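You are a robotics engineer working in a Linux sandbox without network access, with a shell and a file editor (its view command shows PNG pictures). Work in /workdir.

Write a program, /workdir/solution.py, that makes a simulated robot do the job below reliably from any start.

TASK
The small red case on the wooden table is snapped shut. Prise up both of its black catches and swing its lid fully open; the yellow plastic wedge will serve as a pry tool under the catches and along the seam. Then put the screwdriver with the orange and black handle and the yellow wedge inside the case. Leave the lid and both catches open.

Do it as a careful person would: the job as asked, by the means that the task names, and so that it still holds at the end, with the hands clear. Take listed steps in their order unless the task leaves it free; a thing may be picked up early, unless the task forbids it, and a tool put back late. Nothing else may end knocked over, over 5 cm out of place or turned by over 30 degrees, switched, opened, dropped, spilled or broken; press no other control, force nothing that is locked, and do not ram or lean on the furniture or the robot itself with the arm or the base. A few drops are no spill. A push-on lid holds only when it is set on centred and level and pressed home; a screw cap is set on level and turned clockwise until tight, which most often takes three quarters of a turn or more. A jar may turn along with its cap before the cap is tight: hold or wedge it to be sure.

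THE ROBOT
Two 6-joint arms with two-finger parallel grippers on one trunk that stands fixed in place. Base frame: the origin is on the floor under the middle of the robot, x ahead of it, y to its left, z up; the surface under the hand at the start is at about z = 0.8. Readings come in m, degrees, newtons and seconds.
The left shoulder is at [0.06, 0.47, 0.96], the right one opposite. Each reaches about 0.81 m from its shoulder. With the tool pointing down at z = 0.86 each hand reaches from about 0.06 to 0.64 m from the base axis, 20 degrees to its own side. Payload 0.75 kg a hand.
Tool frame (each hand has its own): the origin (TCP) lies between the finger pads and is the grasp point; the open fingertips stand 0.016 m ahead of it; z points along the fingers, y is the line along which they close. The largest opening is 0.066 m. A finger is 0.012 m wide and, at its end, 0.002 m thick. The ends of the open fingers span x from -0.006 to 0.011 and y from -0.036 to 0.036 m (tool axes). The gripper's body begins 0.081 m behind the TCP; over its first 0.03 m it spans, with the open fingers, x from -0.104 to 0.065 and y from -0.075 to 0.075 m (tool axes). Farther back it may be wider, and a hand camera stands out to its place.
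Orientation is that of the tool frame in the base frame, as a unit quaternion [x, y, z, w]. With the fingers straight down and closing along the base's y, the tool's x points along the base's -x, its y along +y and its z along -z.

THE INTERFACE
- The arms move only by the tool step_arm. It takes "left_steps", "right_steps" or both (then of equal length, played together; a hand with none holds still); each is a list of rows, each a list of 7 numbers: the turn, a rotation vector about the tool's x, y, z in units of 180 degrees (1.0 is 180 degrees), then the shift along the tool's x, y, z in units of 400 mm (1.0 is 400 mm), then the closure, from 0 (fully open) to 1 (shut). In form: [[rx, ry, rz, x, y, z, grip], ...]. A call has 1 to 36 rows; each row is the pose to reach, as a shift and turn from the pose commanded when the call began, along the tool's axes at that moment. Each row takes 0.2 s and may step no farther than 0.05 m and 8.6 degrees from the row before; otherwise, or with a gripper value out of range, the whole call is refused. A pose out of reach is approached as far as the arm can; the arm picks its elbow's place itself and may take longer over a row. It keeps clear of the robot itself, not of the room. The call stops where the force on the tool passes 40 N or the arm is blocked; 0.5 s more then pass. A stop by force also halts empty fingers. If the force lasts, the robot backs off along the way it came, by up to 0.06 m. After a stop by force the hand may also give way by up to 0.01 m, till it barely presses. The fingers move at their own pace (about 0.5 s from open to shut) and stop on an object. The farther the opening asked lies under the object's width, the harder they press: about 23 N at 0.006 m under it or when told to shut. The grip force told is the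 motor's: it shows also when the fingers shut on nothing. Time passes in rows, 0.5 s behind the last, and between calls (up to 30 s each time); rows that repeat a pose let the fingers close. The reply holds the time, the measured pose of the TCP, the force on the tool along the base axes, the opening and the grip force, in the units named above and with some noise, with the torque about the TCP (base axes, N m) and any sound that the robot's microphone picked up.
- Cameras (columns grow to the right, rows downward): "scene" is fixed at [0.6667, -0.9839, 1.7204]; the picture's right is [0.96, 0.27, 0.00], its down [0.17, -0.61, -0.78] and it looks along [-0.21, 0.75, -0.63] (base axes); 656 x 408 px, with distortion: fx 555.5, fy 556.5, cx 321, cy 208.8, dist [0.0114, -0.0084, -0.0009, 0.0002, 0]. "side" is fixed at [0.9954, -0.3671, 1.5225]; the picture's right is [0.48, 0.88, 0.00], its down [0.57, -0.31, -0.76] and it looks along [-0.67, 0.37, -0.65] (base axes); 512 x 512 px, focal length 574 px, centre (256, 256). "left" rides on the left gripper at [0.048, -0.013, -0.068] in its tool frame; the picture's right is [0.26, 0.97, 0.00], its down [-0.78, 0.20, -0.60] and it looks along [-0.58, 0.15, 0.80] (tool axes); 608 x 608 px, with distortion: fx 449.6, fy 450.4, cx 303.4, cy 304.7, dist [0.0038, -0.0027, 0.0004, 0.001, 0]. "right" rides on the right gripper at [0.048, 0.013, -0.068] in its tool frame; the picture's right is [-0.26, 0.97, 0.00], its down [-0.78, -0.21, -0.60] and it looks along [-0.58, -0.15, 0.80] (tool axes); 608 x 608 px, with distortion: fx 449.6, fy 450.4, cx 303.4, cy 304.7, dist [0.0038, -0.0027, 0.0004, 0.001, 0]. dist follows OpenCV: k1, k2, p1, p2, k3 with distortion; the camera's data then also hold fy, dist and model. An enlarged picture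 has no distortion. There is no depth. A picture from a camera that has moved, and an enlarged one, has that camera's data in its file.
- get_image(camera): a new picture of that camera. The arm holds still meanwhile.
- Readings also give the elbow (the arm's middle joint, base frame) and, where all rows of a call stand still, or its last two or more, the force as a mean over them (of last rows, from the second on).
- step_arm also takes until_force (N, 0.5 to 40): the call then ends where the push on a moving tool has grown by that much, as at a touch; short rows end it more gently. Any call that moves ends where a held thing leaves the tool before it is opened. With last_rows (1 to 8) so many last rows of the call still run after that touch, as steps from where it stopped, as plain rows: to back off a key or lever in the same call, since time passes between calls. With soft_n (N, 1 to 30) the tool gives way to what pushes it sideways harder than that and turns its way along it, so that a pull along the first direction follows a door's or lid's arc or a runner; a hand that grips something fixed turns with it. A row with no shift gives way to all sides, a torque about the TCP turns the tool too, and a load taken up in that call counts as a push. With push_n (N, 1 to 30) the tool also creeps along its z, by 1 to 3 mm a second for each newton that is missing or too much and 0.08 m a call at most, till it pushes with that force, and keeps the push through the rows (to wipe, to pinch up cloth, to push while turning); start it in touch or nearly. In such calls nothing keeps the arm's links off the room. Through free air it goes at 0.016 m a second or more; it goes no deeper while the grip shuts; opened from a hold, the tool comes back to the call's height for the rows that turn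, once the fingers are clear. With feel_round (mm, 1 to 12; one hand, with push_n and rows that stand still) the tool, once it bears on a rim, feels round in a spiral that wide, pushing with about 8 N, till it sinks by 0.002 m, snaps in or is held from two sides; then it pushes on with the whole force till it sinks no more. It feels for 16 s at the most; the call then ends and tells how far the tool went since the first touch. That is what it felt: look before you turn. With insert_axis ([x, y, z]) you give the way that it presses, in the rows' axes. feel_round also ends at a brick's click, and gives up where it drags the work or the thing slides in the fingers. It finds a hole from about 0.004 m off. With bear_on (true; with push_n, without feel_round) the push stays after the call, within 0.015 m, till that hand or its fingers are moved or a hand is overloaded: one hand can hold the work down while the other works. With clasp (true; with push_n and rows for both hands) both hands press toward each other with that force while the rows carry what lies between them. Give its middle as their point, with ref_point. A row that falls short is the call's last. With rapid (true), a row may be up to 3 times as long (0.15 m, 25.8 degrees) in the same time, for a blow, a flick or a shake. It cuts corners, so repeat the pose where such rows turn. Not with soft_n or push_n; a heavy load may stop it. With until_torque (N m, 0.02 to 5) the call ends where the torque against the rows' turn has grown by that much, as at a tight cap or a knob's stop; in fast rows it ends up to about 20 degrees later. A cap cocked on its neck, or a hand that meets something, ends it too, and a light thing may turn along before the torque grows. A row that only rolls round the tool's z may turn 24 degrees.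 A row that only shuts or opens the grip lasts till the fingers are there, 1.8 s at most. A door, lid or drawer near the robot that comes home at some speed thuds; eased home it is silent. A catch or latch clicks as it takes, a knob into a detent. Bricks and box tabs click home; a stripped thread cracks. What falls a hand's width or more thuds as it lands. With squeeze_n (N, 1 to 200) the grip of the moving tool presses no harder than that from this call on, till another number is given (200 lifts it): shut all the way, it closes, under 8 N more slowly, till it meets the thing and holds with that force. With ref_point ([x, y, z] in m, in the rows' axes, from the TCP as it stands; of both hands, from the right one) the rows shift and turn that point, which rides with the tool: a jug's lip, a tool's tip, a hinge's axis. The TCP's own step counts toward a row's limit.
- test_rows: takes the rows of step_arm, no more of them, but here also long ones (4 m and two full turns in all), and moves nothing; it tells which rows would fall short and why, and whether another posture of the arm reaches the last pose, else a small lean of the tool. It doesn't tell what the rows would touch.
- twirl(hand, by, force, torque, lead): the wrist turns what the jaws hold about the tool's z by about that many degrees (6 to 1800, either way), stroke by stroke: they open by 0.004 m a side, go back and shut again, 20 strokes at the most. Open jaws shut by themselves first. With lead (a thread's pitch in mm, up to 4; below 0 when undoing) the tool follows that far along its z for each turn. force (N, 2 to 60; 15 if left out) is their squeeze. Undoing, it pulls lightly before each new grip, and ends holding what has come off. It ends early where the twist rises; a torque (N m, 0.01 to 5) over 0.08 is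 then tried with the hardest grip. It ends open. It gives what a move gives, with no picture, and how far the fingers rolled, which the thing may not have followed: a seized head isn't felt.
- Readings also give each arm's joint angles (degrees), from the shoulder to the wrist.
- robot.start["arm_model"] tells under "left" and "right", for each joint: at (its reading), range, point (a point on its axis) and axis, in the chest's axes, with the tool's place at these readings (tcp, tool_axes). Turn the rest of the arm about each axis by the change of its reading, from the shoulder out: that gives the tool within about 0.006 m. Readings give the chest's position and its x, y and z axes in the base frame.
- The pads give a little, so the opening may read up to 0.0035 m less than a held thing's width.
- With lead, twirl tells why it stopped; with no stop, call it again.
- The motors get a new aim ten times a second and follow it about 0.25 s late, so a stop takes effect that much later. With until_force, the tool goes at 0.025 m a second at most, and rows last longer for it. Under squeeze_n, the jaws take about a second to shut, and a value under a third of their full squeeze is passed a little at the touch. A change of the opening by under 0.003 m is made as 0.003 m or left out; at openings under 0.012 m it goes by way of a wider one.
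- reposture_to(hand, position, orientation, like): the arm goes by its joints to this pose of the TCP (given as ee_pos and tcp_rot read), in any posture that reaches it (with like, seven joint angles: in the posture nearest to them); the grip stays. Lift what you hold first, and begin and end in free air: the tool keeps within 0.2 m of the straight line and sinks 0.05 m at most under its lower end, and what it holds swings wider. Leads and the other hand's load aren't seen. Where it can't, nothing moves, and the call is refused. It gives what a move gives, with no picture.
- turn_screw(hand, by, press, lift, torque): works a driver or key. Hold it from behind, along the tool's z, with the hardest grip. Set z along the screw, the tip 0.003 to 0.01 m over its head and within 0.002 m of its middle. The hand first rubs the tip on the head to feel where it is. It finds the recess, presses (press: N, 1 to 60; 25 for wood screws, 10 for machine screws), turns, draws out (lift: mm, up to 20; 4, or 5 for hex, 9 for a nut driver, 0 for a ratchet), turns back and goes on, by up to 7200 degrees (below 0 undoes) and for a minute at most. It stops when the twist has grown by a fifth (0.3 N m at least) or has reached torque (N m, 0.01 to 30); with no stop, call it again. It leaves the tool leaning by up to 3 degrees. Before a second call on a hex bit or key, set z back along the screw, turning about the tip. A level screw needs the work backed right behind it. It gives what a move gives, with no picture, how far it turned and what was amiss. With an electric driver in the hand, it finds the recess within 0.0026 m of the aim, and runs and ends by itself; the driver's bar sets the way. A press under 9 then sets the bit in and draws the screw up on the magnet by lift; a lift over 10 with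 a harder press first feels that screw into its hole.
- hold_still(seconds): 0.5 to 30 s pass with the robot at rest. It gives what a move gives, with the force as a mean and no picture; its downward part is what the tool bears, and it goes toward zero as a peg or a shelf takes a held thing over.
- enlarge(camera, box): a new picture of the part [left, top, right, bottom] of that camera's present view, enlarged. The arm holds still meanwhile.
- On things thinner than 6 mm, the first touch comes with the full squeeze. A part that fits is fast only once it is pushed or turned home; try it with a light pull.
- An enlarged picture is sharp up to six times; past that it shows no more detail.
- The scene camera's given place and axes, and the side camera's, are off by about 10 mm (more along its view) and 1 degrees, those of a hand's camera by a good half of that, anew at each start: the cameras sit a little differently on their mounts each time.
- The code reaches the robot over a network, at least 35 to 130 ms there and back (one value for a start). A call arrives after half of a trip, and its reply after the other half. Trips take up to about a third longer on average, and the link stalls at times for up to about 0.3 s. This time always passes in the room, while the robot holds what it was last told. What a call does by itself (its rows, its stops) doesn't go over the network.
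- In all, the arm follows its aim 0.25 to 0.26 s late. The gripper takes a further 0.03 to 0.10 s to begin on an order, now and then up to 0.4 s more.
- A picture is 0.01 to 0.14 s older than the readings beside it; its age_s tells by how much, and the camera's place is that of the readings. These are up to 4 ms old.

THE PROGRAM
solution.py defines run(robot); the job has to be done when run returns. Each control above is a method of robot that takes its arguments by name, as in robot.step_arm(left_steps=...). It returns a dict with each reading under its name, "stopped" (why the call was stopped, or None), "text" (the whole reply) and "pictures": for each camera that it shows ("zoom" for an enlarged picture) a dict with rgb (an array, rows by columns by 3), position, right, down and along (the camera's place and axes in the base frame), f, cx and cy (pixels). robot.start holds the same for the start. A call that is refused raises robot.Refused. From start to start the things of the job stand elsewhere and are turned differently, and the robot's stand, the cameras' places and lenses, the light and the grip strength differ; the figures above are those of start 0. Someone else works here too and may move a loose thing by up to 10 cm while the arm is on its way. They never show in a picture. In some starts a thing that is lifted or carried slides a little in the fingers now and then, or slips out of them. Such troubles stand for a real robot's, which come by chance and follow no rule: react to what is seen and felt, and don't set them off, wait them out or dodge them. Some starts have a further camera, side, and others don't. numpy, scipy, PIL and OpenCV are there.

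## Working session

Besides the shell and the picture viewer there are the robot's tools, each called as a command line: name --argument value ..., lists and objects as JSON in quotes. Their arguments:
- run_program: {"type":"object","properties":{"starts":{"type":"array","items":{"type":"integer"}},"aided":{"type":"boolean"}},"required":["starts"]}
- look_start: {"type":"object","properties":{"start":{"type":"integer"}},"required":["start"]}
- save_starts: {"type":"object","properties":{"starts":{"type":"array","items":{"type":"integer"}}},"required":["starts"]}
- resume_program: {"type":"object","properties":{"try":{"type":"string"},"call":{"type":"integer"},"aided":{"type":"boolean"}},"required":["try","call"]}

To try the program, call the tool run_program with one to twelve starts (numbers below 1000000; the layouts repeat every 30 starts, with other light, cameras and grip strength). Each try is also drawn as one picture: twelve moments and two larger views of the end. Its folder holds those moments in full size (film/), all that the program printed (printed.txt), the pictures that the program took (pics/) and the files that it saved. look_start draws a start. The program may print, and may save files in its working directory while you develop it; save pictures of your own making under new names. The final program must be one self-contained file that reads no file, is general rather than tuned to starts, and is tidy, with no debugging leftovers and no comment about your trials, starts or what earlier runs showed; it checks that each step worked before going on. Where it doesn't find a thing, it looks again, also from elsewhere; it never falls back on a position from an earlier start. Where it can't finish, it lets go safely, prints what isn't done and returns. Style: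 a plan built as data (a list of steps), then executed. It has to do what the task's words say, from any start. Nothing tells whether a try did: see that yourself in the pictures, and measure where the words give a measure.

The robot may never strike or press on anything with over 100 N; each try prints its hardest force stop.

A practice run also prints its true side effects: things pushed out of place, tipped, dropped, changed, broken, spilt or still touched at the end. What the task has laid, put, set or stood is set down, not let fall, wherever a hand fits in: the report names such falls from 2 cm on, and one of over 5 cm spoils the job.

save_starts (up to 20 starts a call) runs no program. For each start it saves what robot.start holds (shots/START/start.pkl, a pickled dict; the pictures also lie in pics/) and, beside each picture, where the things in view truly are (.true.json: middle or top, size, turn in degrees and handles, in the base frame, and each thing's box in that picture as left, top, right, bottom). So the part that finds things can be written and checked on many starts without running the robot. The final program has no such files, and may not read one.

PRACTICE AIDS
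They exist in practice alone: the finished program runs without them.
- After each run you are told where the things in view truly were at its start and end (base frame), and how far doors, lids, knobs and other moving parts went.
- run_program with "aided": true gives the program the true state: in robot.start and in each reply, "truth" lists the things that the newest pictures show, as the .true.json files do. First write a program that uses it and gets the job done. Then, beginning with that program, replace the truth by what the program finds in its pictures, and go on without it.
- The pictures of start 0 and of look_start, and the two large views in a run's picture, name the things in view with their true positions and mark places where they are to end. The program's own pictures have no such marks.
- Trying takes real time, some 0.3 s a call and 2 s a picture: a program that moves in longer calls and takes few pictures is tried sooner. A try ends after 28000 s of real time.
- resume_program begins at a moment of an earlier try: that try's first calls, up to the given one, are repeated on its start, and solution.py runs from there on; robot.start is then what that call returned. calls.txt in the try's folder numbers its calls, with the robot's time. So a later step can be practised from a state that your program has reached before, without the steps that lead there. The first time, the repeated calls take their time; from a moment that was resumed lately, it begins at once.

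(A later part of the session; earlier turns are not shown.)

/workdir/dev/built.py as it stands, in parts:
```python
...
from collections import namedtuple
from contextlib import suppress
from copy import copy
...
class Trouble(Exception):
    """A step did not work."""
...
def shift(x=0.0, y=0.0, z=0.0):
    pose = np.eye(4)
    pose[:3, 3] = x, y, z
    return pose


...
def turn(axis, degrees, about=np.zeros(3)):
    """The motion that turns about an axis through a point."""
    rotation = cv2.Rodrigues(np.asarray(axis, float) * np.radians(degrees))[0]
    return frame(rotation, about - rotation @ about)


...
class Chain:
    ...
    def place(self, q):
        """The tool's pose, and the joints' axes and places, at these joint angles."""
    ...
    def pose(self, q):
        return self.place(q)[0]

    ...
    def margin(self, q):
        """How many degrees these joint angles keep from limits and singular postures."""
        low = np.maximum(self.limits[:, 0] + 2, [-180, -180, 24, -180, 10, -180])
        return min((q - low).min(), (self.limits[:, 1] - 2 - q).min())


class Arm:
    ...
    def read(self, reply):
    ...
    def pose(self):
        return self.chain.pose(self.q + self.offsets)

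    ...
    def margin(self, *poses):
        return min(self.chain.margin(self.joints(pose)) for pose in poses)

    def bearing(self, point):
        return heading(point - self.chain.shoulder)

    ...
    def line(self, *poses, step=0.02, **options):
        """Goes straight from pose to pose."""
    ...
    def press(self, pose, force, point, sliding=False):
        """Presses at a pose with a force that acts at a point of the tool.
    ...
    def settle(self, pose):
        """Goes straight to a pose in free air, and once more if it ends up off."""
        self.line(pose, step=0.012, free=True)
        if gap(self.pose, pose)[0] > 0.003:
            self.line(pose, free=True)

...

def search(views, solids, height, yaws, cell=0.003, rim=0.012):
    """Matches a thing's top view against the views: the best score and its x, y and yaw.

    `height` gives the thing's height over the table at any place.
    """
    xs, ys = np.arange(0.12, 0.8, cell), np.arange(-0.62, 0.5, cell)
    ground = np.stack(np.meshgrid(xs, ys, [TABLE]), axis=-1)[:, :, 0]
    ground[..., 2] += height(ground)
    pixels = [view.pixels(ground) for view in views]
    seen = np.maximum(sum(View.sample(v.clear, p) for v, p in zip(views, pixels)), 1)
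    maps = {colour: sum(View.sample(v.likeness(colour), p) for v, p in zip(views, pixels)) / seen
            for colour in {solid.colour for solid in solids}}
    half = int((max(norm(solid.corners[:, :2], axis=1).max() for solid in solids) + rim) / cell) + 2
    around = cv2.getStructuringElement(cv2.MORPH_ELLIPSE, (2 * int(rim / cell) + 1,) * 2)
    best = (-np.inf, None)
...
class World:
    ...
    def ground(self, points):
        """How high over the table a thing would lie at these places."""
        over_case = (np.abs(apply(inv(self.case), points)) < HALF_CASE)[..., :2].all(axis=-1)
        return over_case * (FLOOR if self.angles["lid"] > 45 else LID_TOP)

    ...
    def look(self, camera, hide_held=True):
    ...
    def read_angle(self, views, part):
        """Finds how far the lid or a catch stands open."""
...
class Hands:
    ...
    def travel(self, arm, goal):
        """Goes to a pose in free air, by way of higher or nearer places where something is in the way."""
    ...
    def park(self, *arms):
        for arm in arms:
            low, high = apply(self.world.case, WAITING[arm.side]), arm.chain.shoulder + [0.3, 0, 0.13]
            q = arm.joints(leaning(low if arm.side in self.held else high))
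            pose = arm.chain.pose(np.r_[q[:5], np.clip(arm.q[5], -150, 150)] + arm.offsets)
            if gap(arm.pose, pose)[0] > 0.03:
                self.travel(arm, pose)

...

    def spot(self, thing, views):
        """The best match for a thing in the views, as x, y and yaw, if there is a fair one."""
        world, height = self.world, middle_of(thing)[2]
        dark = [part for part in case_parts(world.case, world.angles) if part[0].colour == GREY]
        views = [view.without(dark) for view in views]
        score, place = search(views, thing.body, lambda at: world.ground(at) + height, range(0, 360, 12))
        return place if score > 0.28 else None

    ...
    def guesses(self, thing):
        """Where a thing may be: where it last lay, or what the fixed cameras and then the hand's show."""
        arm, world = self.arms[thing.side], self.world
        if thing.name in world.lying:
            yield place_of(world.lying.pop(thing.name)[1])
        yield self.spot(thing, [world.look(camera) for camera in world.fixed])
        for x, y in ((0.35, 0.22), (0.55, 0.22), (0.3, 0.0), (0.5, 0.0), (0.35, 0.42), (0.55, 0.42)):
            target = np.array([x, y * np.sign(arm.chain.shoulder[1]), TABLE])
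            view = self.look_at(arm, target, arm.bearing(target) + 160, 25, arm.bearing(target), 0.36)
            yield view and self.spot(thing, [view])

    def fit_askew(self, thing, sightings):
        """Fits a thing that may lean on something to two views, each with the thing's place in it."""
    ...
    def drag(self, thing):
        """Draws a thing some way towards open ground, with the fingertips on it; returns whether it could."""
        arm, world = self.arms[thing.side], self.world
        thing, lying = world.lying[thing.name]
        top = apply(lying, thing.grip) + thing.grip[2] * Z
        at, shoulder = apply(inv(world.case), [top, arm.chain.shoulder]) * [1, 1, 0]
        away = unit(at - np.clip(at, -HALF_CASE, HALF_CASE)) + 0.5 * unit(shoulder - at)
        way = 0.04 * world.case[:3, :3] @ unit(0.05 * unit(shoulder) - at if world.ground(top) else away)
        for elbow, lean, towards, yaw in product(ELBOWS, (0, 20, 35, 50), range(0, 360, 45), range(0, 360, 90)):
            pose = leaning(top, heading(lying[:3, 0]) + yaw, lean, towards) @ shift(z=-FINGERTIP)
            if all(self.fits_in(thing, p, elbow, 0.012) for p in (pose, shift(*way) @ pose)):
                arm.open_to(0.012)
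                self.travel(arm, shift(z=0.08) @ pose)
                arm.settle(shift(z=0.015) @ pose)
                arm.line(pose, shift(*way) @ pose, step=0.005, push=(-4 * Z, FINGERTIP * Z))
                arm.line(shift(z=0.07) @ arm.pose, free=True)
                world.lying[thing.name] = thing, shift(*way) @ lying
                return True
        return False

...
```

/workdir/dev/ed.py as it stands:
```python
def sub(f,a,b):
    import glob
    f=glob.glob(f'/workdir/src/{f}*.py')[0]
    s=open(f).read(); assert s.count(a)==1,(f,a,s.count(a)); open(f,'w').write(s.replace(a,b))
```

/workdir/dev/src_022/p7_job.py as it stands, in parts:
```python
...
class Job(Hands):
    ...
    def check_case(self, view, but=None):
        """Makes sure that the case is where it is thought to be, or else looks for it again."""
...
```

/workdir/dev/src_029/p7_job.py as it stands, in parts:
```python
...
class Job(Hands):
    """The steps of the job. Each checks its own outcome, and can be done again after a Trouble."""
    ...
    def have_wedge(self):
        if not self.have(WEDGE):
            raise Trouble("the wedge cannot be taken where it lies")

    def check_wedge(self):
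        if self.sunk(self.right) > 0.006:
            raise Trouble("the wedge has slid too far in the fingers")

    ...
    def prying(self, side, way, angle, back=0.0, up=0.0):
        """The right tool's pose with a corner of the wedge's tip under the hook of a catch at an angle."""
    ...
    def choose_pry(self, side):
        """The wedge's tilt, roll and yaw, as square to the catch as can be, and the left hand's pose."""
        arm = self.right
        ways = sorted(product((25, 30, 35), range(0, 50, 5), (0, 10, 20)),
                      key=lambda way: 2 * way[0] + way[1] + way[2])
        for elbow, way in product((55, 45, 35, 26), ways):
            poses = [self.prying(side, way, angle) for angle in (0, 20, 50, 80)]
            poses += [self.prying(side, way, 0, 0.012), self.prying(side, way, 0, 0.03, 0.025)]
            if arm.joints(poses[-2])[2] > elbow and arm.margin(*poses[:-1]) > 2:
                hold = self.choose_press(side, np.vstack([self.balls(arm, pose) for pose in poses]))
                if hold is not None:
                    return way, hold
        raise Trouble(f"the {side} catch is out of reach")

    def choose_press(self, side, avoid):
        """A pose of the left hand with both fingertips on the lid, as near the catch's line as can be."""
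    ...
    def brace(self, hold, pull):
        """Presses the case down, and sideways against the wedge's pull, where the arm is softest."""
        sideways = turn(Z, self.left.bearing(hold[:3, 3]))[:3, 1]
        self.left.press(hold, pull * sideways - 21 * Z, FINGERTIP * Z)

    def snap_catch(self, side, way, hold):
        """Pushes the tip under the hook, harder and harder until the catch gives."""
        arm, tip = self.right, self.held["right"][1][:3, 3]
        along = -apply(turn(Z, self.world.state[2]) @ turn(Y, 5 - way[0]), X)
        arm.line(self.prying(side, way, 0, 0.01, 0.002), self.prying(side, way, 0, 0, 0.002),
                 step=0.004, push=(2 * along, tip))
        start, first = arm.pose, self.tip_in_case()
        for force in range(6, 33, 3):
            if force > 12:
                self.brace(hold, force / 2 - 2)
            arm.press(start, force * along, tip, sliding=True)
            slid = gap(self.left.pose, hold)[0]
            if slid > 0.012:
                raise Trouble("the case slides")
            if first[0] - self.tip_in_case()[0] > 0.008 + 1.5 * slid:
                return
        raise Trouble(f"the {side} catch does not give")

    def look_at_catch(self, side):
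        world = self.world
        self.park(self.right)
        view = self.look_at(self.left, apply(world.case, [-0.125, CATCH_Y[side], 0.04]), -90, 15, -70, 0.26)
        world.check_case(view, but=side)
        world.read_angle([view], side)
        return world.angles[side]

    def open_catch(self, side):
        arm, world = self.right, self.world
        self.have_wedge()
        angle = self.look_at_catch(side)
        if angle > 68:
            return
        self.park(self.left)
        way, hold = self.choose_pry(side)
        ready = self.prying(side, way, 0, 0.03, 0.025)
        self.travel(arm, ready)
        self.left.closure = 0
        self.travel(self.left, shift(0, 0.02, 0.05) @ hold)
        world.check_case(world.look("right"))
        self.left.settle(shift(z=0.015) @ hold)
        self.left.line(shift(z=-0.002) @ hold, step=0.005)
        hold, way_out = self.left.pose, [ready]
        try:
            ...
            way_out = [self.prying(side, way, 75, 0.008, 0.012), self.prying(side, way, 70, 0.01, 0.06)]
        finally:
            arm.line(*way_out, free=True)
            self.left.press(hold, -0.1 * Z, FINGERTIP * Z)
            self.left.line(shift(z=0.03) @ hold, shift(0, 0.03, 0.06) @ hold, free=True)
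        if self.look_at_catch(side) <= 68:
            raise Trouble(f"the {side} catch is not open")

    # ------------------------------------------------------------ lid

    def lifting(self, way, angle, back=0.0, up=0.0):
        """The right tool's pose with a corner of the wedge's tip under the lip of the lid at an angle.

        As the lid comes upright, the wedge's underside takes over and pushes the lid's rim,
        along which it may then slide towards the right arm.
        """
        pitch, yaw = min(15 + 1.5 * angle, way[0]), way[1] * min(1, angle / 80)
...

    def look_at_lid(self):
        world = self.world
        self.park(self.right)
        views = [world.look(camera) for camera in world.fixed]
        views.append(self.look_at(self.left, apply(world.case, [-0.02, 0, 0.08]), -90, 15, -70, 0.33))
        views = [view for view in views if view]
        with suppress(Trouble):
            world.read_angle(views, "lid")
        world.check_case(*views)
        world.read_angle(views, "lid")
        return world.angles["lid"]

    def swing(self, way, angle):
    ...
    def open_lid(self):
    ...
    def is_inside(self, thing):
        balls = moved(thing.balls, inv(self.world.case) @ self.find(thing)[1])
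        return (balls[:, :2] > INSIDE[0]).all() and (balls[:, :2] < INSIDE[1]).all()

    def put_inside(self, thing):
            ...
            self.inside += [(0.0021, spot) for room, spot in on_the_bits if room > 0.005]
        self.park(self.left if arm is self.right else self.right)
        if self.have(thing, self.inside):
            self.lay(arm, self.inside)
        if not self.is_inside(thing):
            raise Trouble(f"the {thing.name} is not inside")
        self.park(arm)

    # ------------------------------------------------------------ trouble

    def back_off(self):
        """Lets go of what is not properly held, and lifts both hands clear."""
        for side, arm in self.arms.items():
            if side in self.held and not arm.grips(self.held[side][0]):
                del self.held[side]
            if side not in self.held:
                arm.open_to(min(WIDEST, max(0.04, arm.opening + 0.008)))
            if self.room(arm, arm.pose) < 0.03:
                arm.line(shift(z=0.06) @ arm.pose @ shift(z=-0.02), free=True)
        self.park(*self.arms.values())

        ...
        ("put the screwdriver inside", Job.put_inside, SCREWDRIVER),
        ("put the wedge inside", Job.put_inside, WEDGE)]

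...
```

View /workdir/dev/a.png

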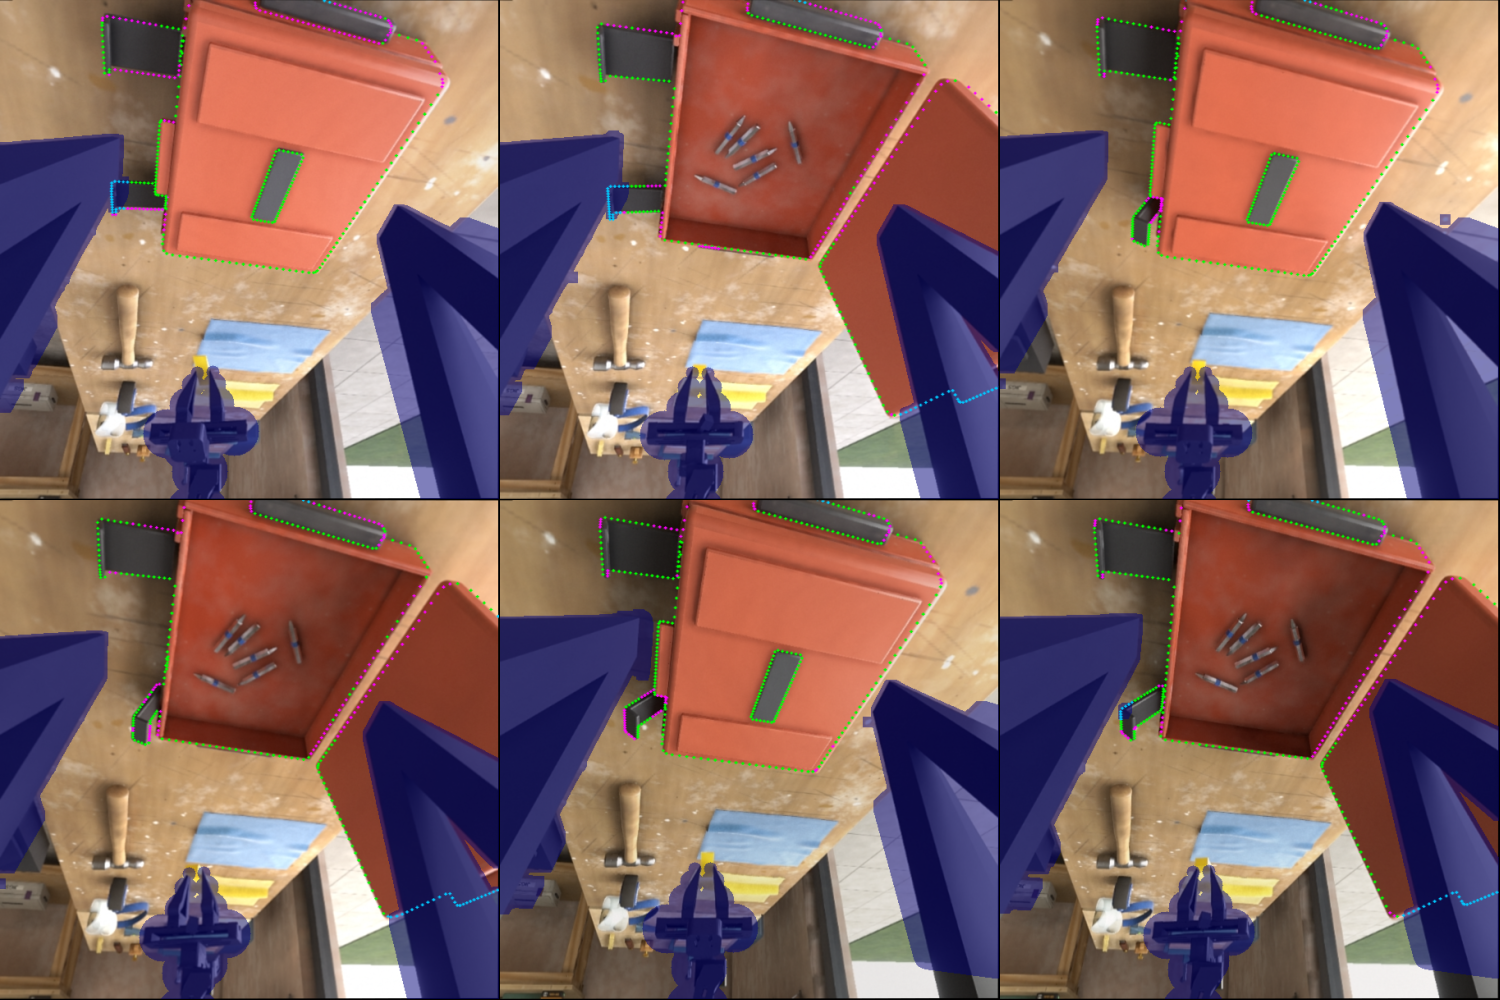

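```bash
cd /workdir && cat > dev/e1.py <<'E'
import sys; sys.path.insert(0,'/workdir/dev')
from ed import sub
sub('p1','from contextlib import suppress','from contextlib import contextmanager, nullcontext, suppress')
sub('p4','''def search(views, solids, height, yaws, cell=0.003, rim=0.012):
    """Matches a thing's top view against the views: the best score and its x, y and yaw.

    `height` gives the thing's height over the table at any place.
    """
    xs, ys = np.arange(0.12, 0.8, cell), np.arange(-0.62, 0.5, cell)
''','''def search(views, solids, height, yaws, near=None, cell=0.003, rim=0.012):
    """Matches a thing's top view against the views: the best score and its x, y and yaw.

    It looks near a point, or else all over the table. `height` gives the thing's height at any place.
    """
    corners = ([0.12, -0.62], [0.8, 0.5]) if near is None else (near[:2] - 0.18, near[:2] + 0.18)
    xs, ys = (np.arange(low, high, cell) for low, high in zip(*corners))
''')
sub('p6','''    def spot(self, thing, views):''','''    def spot(self, thing, views, near=None):''')
sub('p6','''        score, place = search(views, thing.body, lambda at: world.ground(at) + height, range(0, 360, 12))''',
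'''        score, place = search(views, thing.body, lambda at: world.ground(at) + height, range(0, 360, 12), near)''')
sub('p6','self.spot(thing, [view])\n            if place is not None:\n                sightings','self.spot(thing, [view], target)\n            if place is not None:\n                sightings')
sub('p6','''                arm.line(pose, shift(*way) @ pose, step=0.005, push=(-4 * Z, FINGERTIP * Z))''',
'''                arm.line(pose, step=0.005, push=(-8 * Z, FINGERTIP * Z))
                arm.line(shift(*way) @ pose, step=0.005, push=(-8 * Z, FINGERTIP * Z))''')
sub('p7','''        """The wedge's tilt, roll and yaw, as square to the catch as can be, and the left hand's pose."""''',
'''        """The wedge's tilt, roll and yaw, as square to the catch as can be.

        With it goes the left hand's pose on the lid, unless the lid is up and no catch can be fast.
        """''')
sub('p7','''                hold = self.choose_press(side, np.vstack''','''                if self.world.angles["lid"] > 5:
                    return way, None
                hold = self.choose_press(side, np.vstack''')
s=open('/workdir/src/p7_job.py').read()
a=s.index('    def open_catch(self, side):'); b=s.index('    # ------------------------------------------------------------ lid')
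s=s[:a]+'''    def prise(self, side, way, angle, hold):
        """Brings the tip under the hook, frees the catch if it is fast, and takes it along its arc."""
        self.world.check_case(self.world.look("right"))
        self.check_wedge()
        way_out = [self.prying(side, way, 0, 0.018, 0.007), self.prying(side, way, 0, 0.03, 0.025)]
        try:
            self.right.settle(way_out[0])
            if angle < 10 and hold is not None:
                self.snap_catch(side, way, hold)
            arc = [self.prying(side, way, a) for a in np.arange(max(angle - 10, 20), 89, 4)]
            self.right.line(*arc, step=0.01, rest=5)
            way_out = [self.prying(side, way, 75, 0.008, 0.012), self.prying(side, way, 70, 0.01, 0.06)]
        finally:
            self.right.line(*way_out, free=True)

    def open_catch(self, side):
        angle = self.look_at_catch(side)
        if angle > 68:
            return
        self.park(self.left)
        self.have_wedge()
        way, hold = self.choose_pry(side)
        self.travel(self.right, self.prying(side, way, 0, 0.03, 0.025))
        with nullcontext() if hold is None else self.holding_down(hold) as hold:
            self.prise(side, way, angle, hold)
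        if self.look_at_catch(side) <= 68:
            raise Trouble(f"the {side} catch is not open")

'''+s[b:]
open('/workdir/src/p7_job.py','w').write(s)
sub('p7','''    def snap_catch(self, side, way, hold):''','''    @contextmanager
    def holding_down(self, pose):
        """Keeps the left hand pressed on the lid meanwhile; gives the pose in which it met the lid."""
        arm = self.left
        arm.closure = 0
        self.travel(arm, shift(0, 0.02, 0.05) @ pose)
        self.world.check_case(self.world.look("right"))
        arm.settle(shift(z=0.015) @ pose)
        arm.line(shift(z=-0.002) @ pose, step=0.005)
        hold = arm.pose
        try:
            self.brace(hold, 4)
            yield hold
        finally:
            arm.press(hold, -0.1 * Z, FINGERTIP * Z)
            arm.line(shift(z=0.03) @ hold, shift(0, 0.03, 0.06) @ hold, free=True)

    def snap_catch(self, side, way, hold):''')
sub('p7','''    def look_at_lid(self):
        world = self.world''','''    def look_at_lid(self):
        """Sees how far the lid stands open, and the catches as well where they show."""
        world = self.world''')
sub('p7','''        world.read_angle(views, "lid")
        return world.angles["lid"]''','''        world.read_angle(views, "lid")
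        for side in CATCH_Y:
            with suppress(Trouble):
                world.read_angle(views, side)
        return world.angles["lid"]''')
sub('p7','''        arm, world = self.right, self.world
        self.have_wedge()
        angle = self.look_at_lid()
        if angle > 98:
            return
        angle *= angle > 5
        self.park(self.left)
''','''        """Swings the lid open, once any catch that has been knocked back is up again."""
        arm, world = self.right, self.world
        angle = self.look_at_lid()
        for side in CATCH_Y:
            if world.angles[side] < 55:
                self.open_catch(side)
        if angle > 98:
            return
        angle *= angle > 5
        self.park(self.left)
        self.have_wedge()
''')
sub('p7','''    # ------------------------------------------------------------ trouble
''','''    def review(self):
        """Looks the whole job over, and makes good what has come undone meanwhile."""
        self.open_lid()
        for thing in (SCREWDRIVER, WEDGE):
            if thing.side in self.held or not self.is_inside(thing):
                self.put_inside(thing)
            self.park(self.arms[thing.side])

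    # ------------------------------------------------------------ trouble
''')
sub('p7','''                arm.line(shift(z=0.06) @ arm.pose @ shift(z=-0.02), free=True)''',
'''                inward = -turn(Z, arm.bearing(arm.pose[:3, 3]))[:3, 0]
                ways = [shift(*0.06 * Z + pull * inward) @ arm.pose @ shift(z=-0.02) for pull in (0, 0.02, 0.04, 0.07)]
                arm.line(max(ways, key=lambda pose: min(0, arm.margin(pose))), free=True)''')
sub('p7','''        ("put the wedge inside", Job.put_inside, WEDGE)]''','''        ("put the wedge inside", Job.put_inside, WEDGE),
        ("see that all is open and both things are inside", Job.review)]''')
E
python dev/e1.py && python -c "
import sys; sys.path.insert(0,'dev'); import load" && sed -n 408,416p runs/029_start187/out.txt | cut -c1-200; cat dev/wrapper.py; grep -n "^ *[0-9]* " runs/029_start194/calls.txt | sed -n '328,331p'
```

```text
== step 9 put the wedge inside at call 309, t 668 real 1410s
  [311] t679 r n43 to [ 0.486 -0.058  0.926] err [-0.4 -0.4  2.2] dq [-0.  -0.4  0.3  0.1 -0.  -0. ] F [-23. -24.  -6.] op20.8 L80.0 R80.0 lid105.0 case[0.438, -0.02] -88.0 
  [312] t681 r n3 to [ 0.486 -0.058  0.886] err [ 0.8 -1.  -1.1] dq [-0.1  0.2 -0.1 -0.2  0.1 -0.1] F [2. 2. 3.] op20.8 L80.0 R80.0 lid105.0 case[0.438, -0.02] -88.0 
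** SCEN on screwdriver call 313
  [314] t685 r n4 to [ 0.486 -0.058  0.946] err [ 1.2 -0.2  3.7] dq [-0.1 -0.  -0.6 -0.1  0.3 -0.1] F [-23. -24.  -7.] op35.8 L80.0 R80.0 lid105.0 case[0.438, -0.02] -88.0 
** SCEN on screwdriver failed the right hand cannot reach that far
Traceback (most recent call last):
  File "/workdir/dev/harness.py", line 104, in scenario
    job.travel(arm,B.shift(z=.04)@T); arm.line(T); arm.open_to(thing.width+.014); del job.held[arm.side]; print('** SCEN',name,'call',P.n); arm.line(B.shift(z=.06)@T); job.back_off()
import sys; sys.path.insert(0,'/workdir/dev')
import harness
def run(robot): harness.run(robot)
328:328 687.5 s step_arm
329:329 687.5 s get_image
330:330 691.8 s step_arm
```

```bash
cd /workdir && cat > dev/e1.py <<'E'
import sys; sys.path.insert(0,'/workdir/dev')
from ed import sub
sub('p7','''        angle = self.look_at_catch(side)
        if angle > 68:
            return
        self.park(self.left)
        self.have_wedge()
''','''        self.have_wedge()
        angle = self.look_at_catch(side)
        if angle > 68:
            return
        self.park(self.left)
''')
E
python dev/e1.py; cat > solution.py <<'E'
import sys; sys.path.insert(0,'/workdir/dev')
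import harness
def run(robot):
    harness.run(robot,resume=('029_start194',10))
E
```

```text
(no output)
```

resume_program --try "029_start194" --call 330 --aided true

```text
start 194: the program ran to its end; ended at 905 s after 106 calls; force stops 0; side effects: none; picture: runs/030_start194/film.png
truly, at the start (base frame, m): bit case left catch middle [0.37, 0.096, 0.852], turned to -0.0 degrees (shut 0.0, open 80.0); bit case right catch middle [0.37, -0.059, 0.852], turned to -0.0 degrees (shut 0.0, open 80.0); bit case lid middle [0.47, 0.018, 0.856], turned to -0.0 degrees (shut 0.0, open 105.0); cross screwdriver middle [0.33, 0.252, 0.815], turned -158.0 degrees; tile wedge middle [0.513, -0.233, 0.807], turned 16.0 degrees; bit case middle [0.47, 0.018, 0.821], turned -90.0 degrees
truly, at the end (base frame, m): bit case left catch middle [0.349, 0.094, 0.828], turned to 80.0 degrees (shut 0.0, open 80.0); bit case right catch middle [0.35, -0.061, 0.828], turned to 80.0 degrees (shut 0.0, open 80.0); bit case lid middle [0.615, 0.018, 0.935], turned to 105.0 degrees (shut 0.0, open 105.0); cross screwdriver middle [0.415, 0.026, 0.82], turned -98.0 degrees; bit case inside top [0.48, 0.017, 0.805], turned -90.0 degrees; tile wedge middle [0.505, -0.045, 0.812], turned 110.0 degrees; hammer middle [0.33, -0.432, 0.816], turned -90.0 degrees; tape measure middle [0.33, -0.73, 0.833], turned -90.0 degrees; cotton rag middle [0.59, -0.449, 0.801], its own corners [[0.473, -0.334, 0.801], [0.471, -0.567, 0.801], [0.709, -0.565, 0.801], [0.707, -0.331, 0.801]], 99% lying open
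truly, parts that move: bit case left catch turns from 0 (shut) to 80 (open) degrees: -0 at the start, -0 to 80 on the way, 80 at the end; bit case right catch turns from 0 (shut) to 80 (open) degrees: -0 at the start, -0 to 80 on the way, 80 at the end; bit case lid turns from 0 (shut) to 105 (open) degrees: -0 at the start, -0 to 105 on the way, 105 at the end
```

```bash
cd /workdir && grep -E "^==|!!|angle" runs/030_start194/out.txt | cut -c1-200; awk 'length>120 {print FILENAME": "FNR": "length}' src/*.py; python -m pyflakes --version
```

```text
== step 10 see that all is open and both things are inside at call 330, t 692 real 1s
    angle lid 105.0 L80.0 R38.0 lid105.0 case[0.481, 0.018] -90.0
    angle lid 105.0 L80.0 R38.0 lid105.0 case[0.481, 0.018] -90.0
    angle left 80.0 L80.0 R38.0 lid105.0 case[0.481, 0.018] -90.0
    angle right 30.0 L80.0 R38.0 lid105.0 case[0.481, 0.018] -90.0
    angle right 37.5 L80.0 R38.0 lid105.0 case[0.482, 0.018] -90.0
    angle right 80.0 L80.0 R80.0 lid105.0 case[0.482, 0.018] -90.0
== end 11 at call 436, real 310s
python3.13: No module named pyflakes
```

View /workdir/runs/030_start194/film.png

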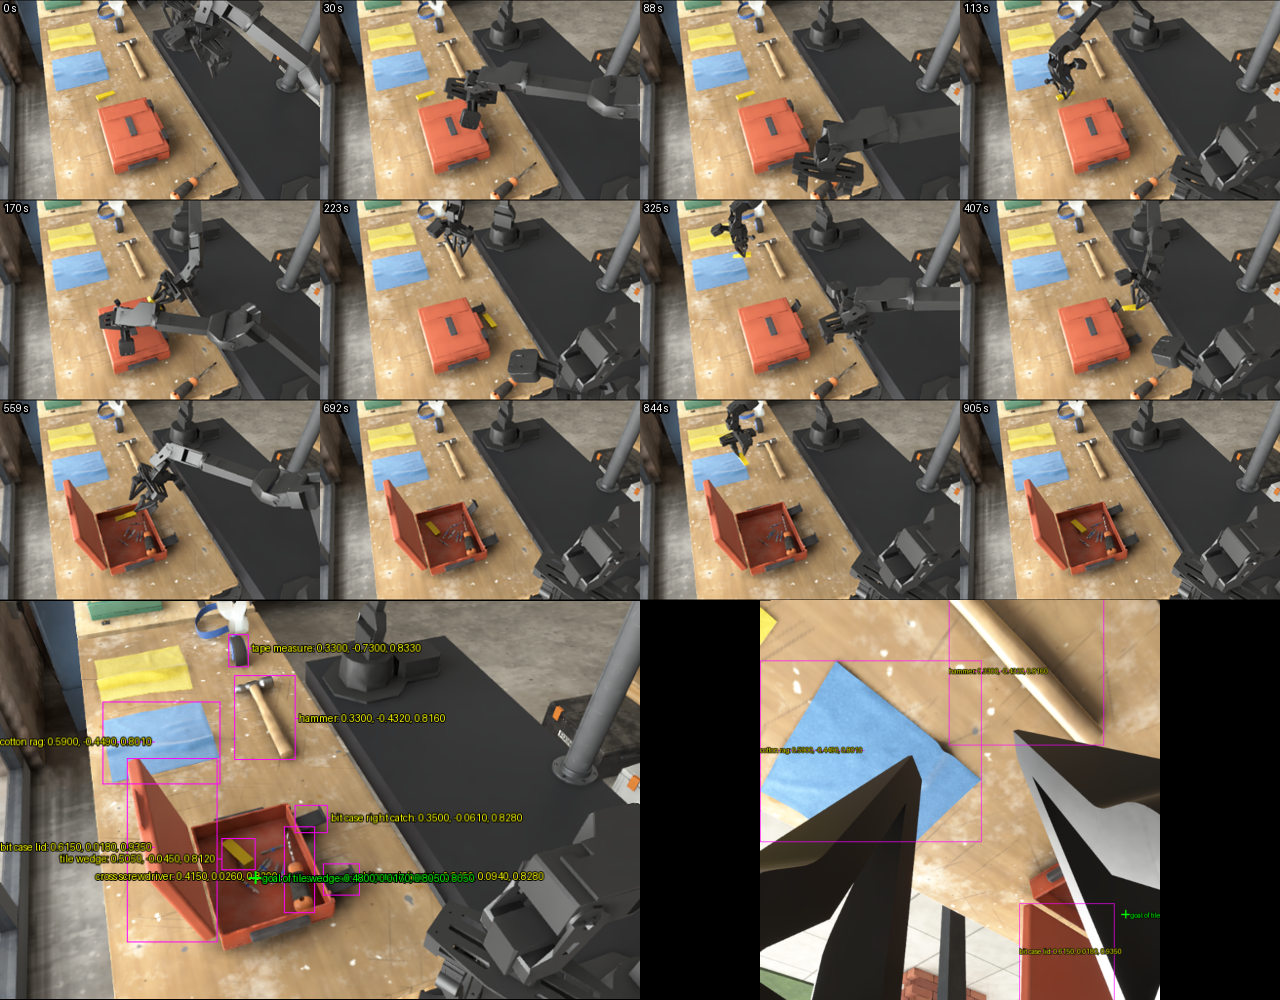

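```bash
cd /workdir && cat > dev/unused.py <<'E'
import ast,glob,re,collections
src=''.join(open(f).read() for f in sorted(glob.glob('/workdir/src/p*.py'))); T=ast.parse(src)
use=collections.Counter()
for n in ast.walk(T):
    if isinstance(n,ast.Name) and isinstance(n.ctx,ast.Load): use[n.id]+=1
    if isinstance(n,ast.Attribute) and isinstance(n.ctx,ast.Load): use[n.attr]+=1
for n in ast.walk(T):
    names=[]
    if isinstance(n,(ast.FunctionDef,ast.ClassDef)): names=[n.name]
    if isinstance(n,ast.Name) and isinstance(n.ctx,ast.Store): names=[n.id]
    if isinstance(n,ast.Attribute) and isinstance(n.ctx,ast.Store): names=[n.attr]
    if isinstance(n,ast.alias): names=[n.asname or n.name]
    for x in names:
        if not use[x] and x not in('_','__init__','run'): print('unused',x,n.lineno)
for f in ast.walk(T):
    if isinstance(f,ast.FunctionDef):
        loads={n.id for n in ast.walk(f) if isinstance(n,ast.Name) and isinstance(n.ctx,ast.Load)}
        st={n.id for n in ast.walk(f) if isinstance(n,ast.Name) and isinstance(n.ctx,ast.Store)}|{a.arg for a in f.args.args}
        for x in st-loads-{'_','self'}: print('local unused',f.name,x)
print(len(src.split('\n')),'lines, longest',max(map(len,src.split('\n'))))
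E
python dev/unused.py; cat > solution.py <<'E'
import sys; sys.path.insert(0,'/workdir/dev')
import harness
def run(robot):
    harness.run(robot)
E
cp -r src dev/src_031
```

```text
unused wrap 36
1593 lines, longest 119
```

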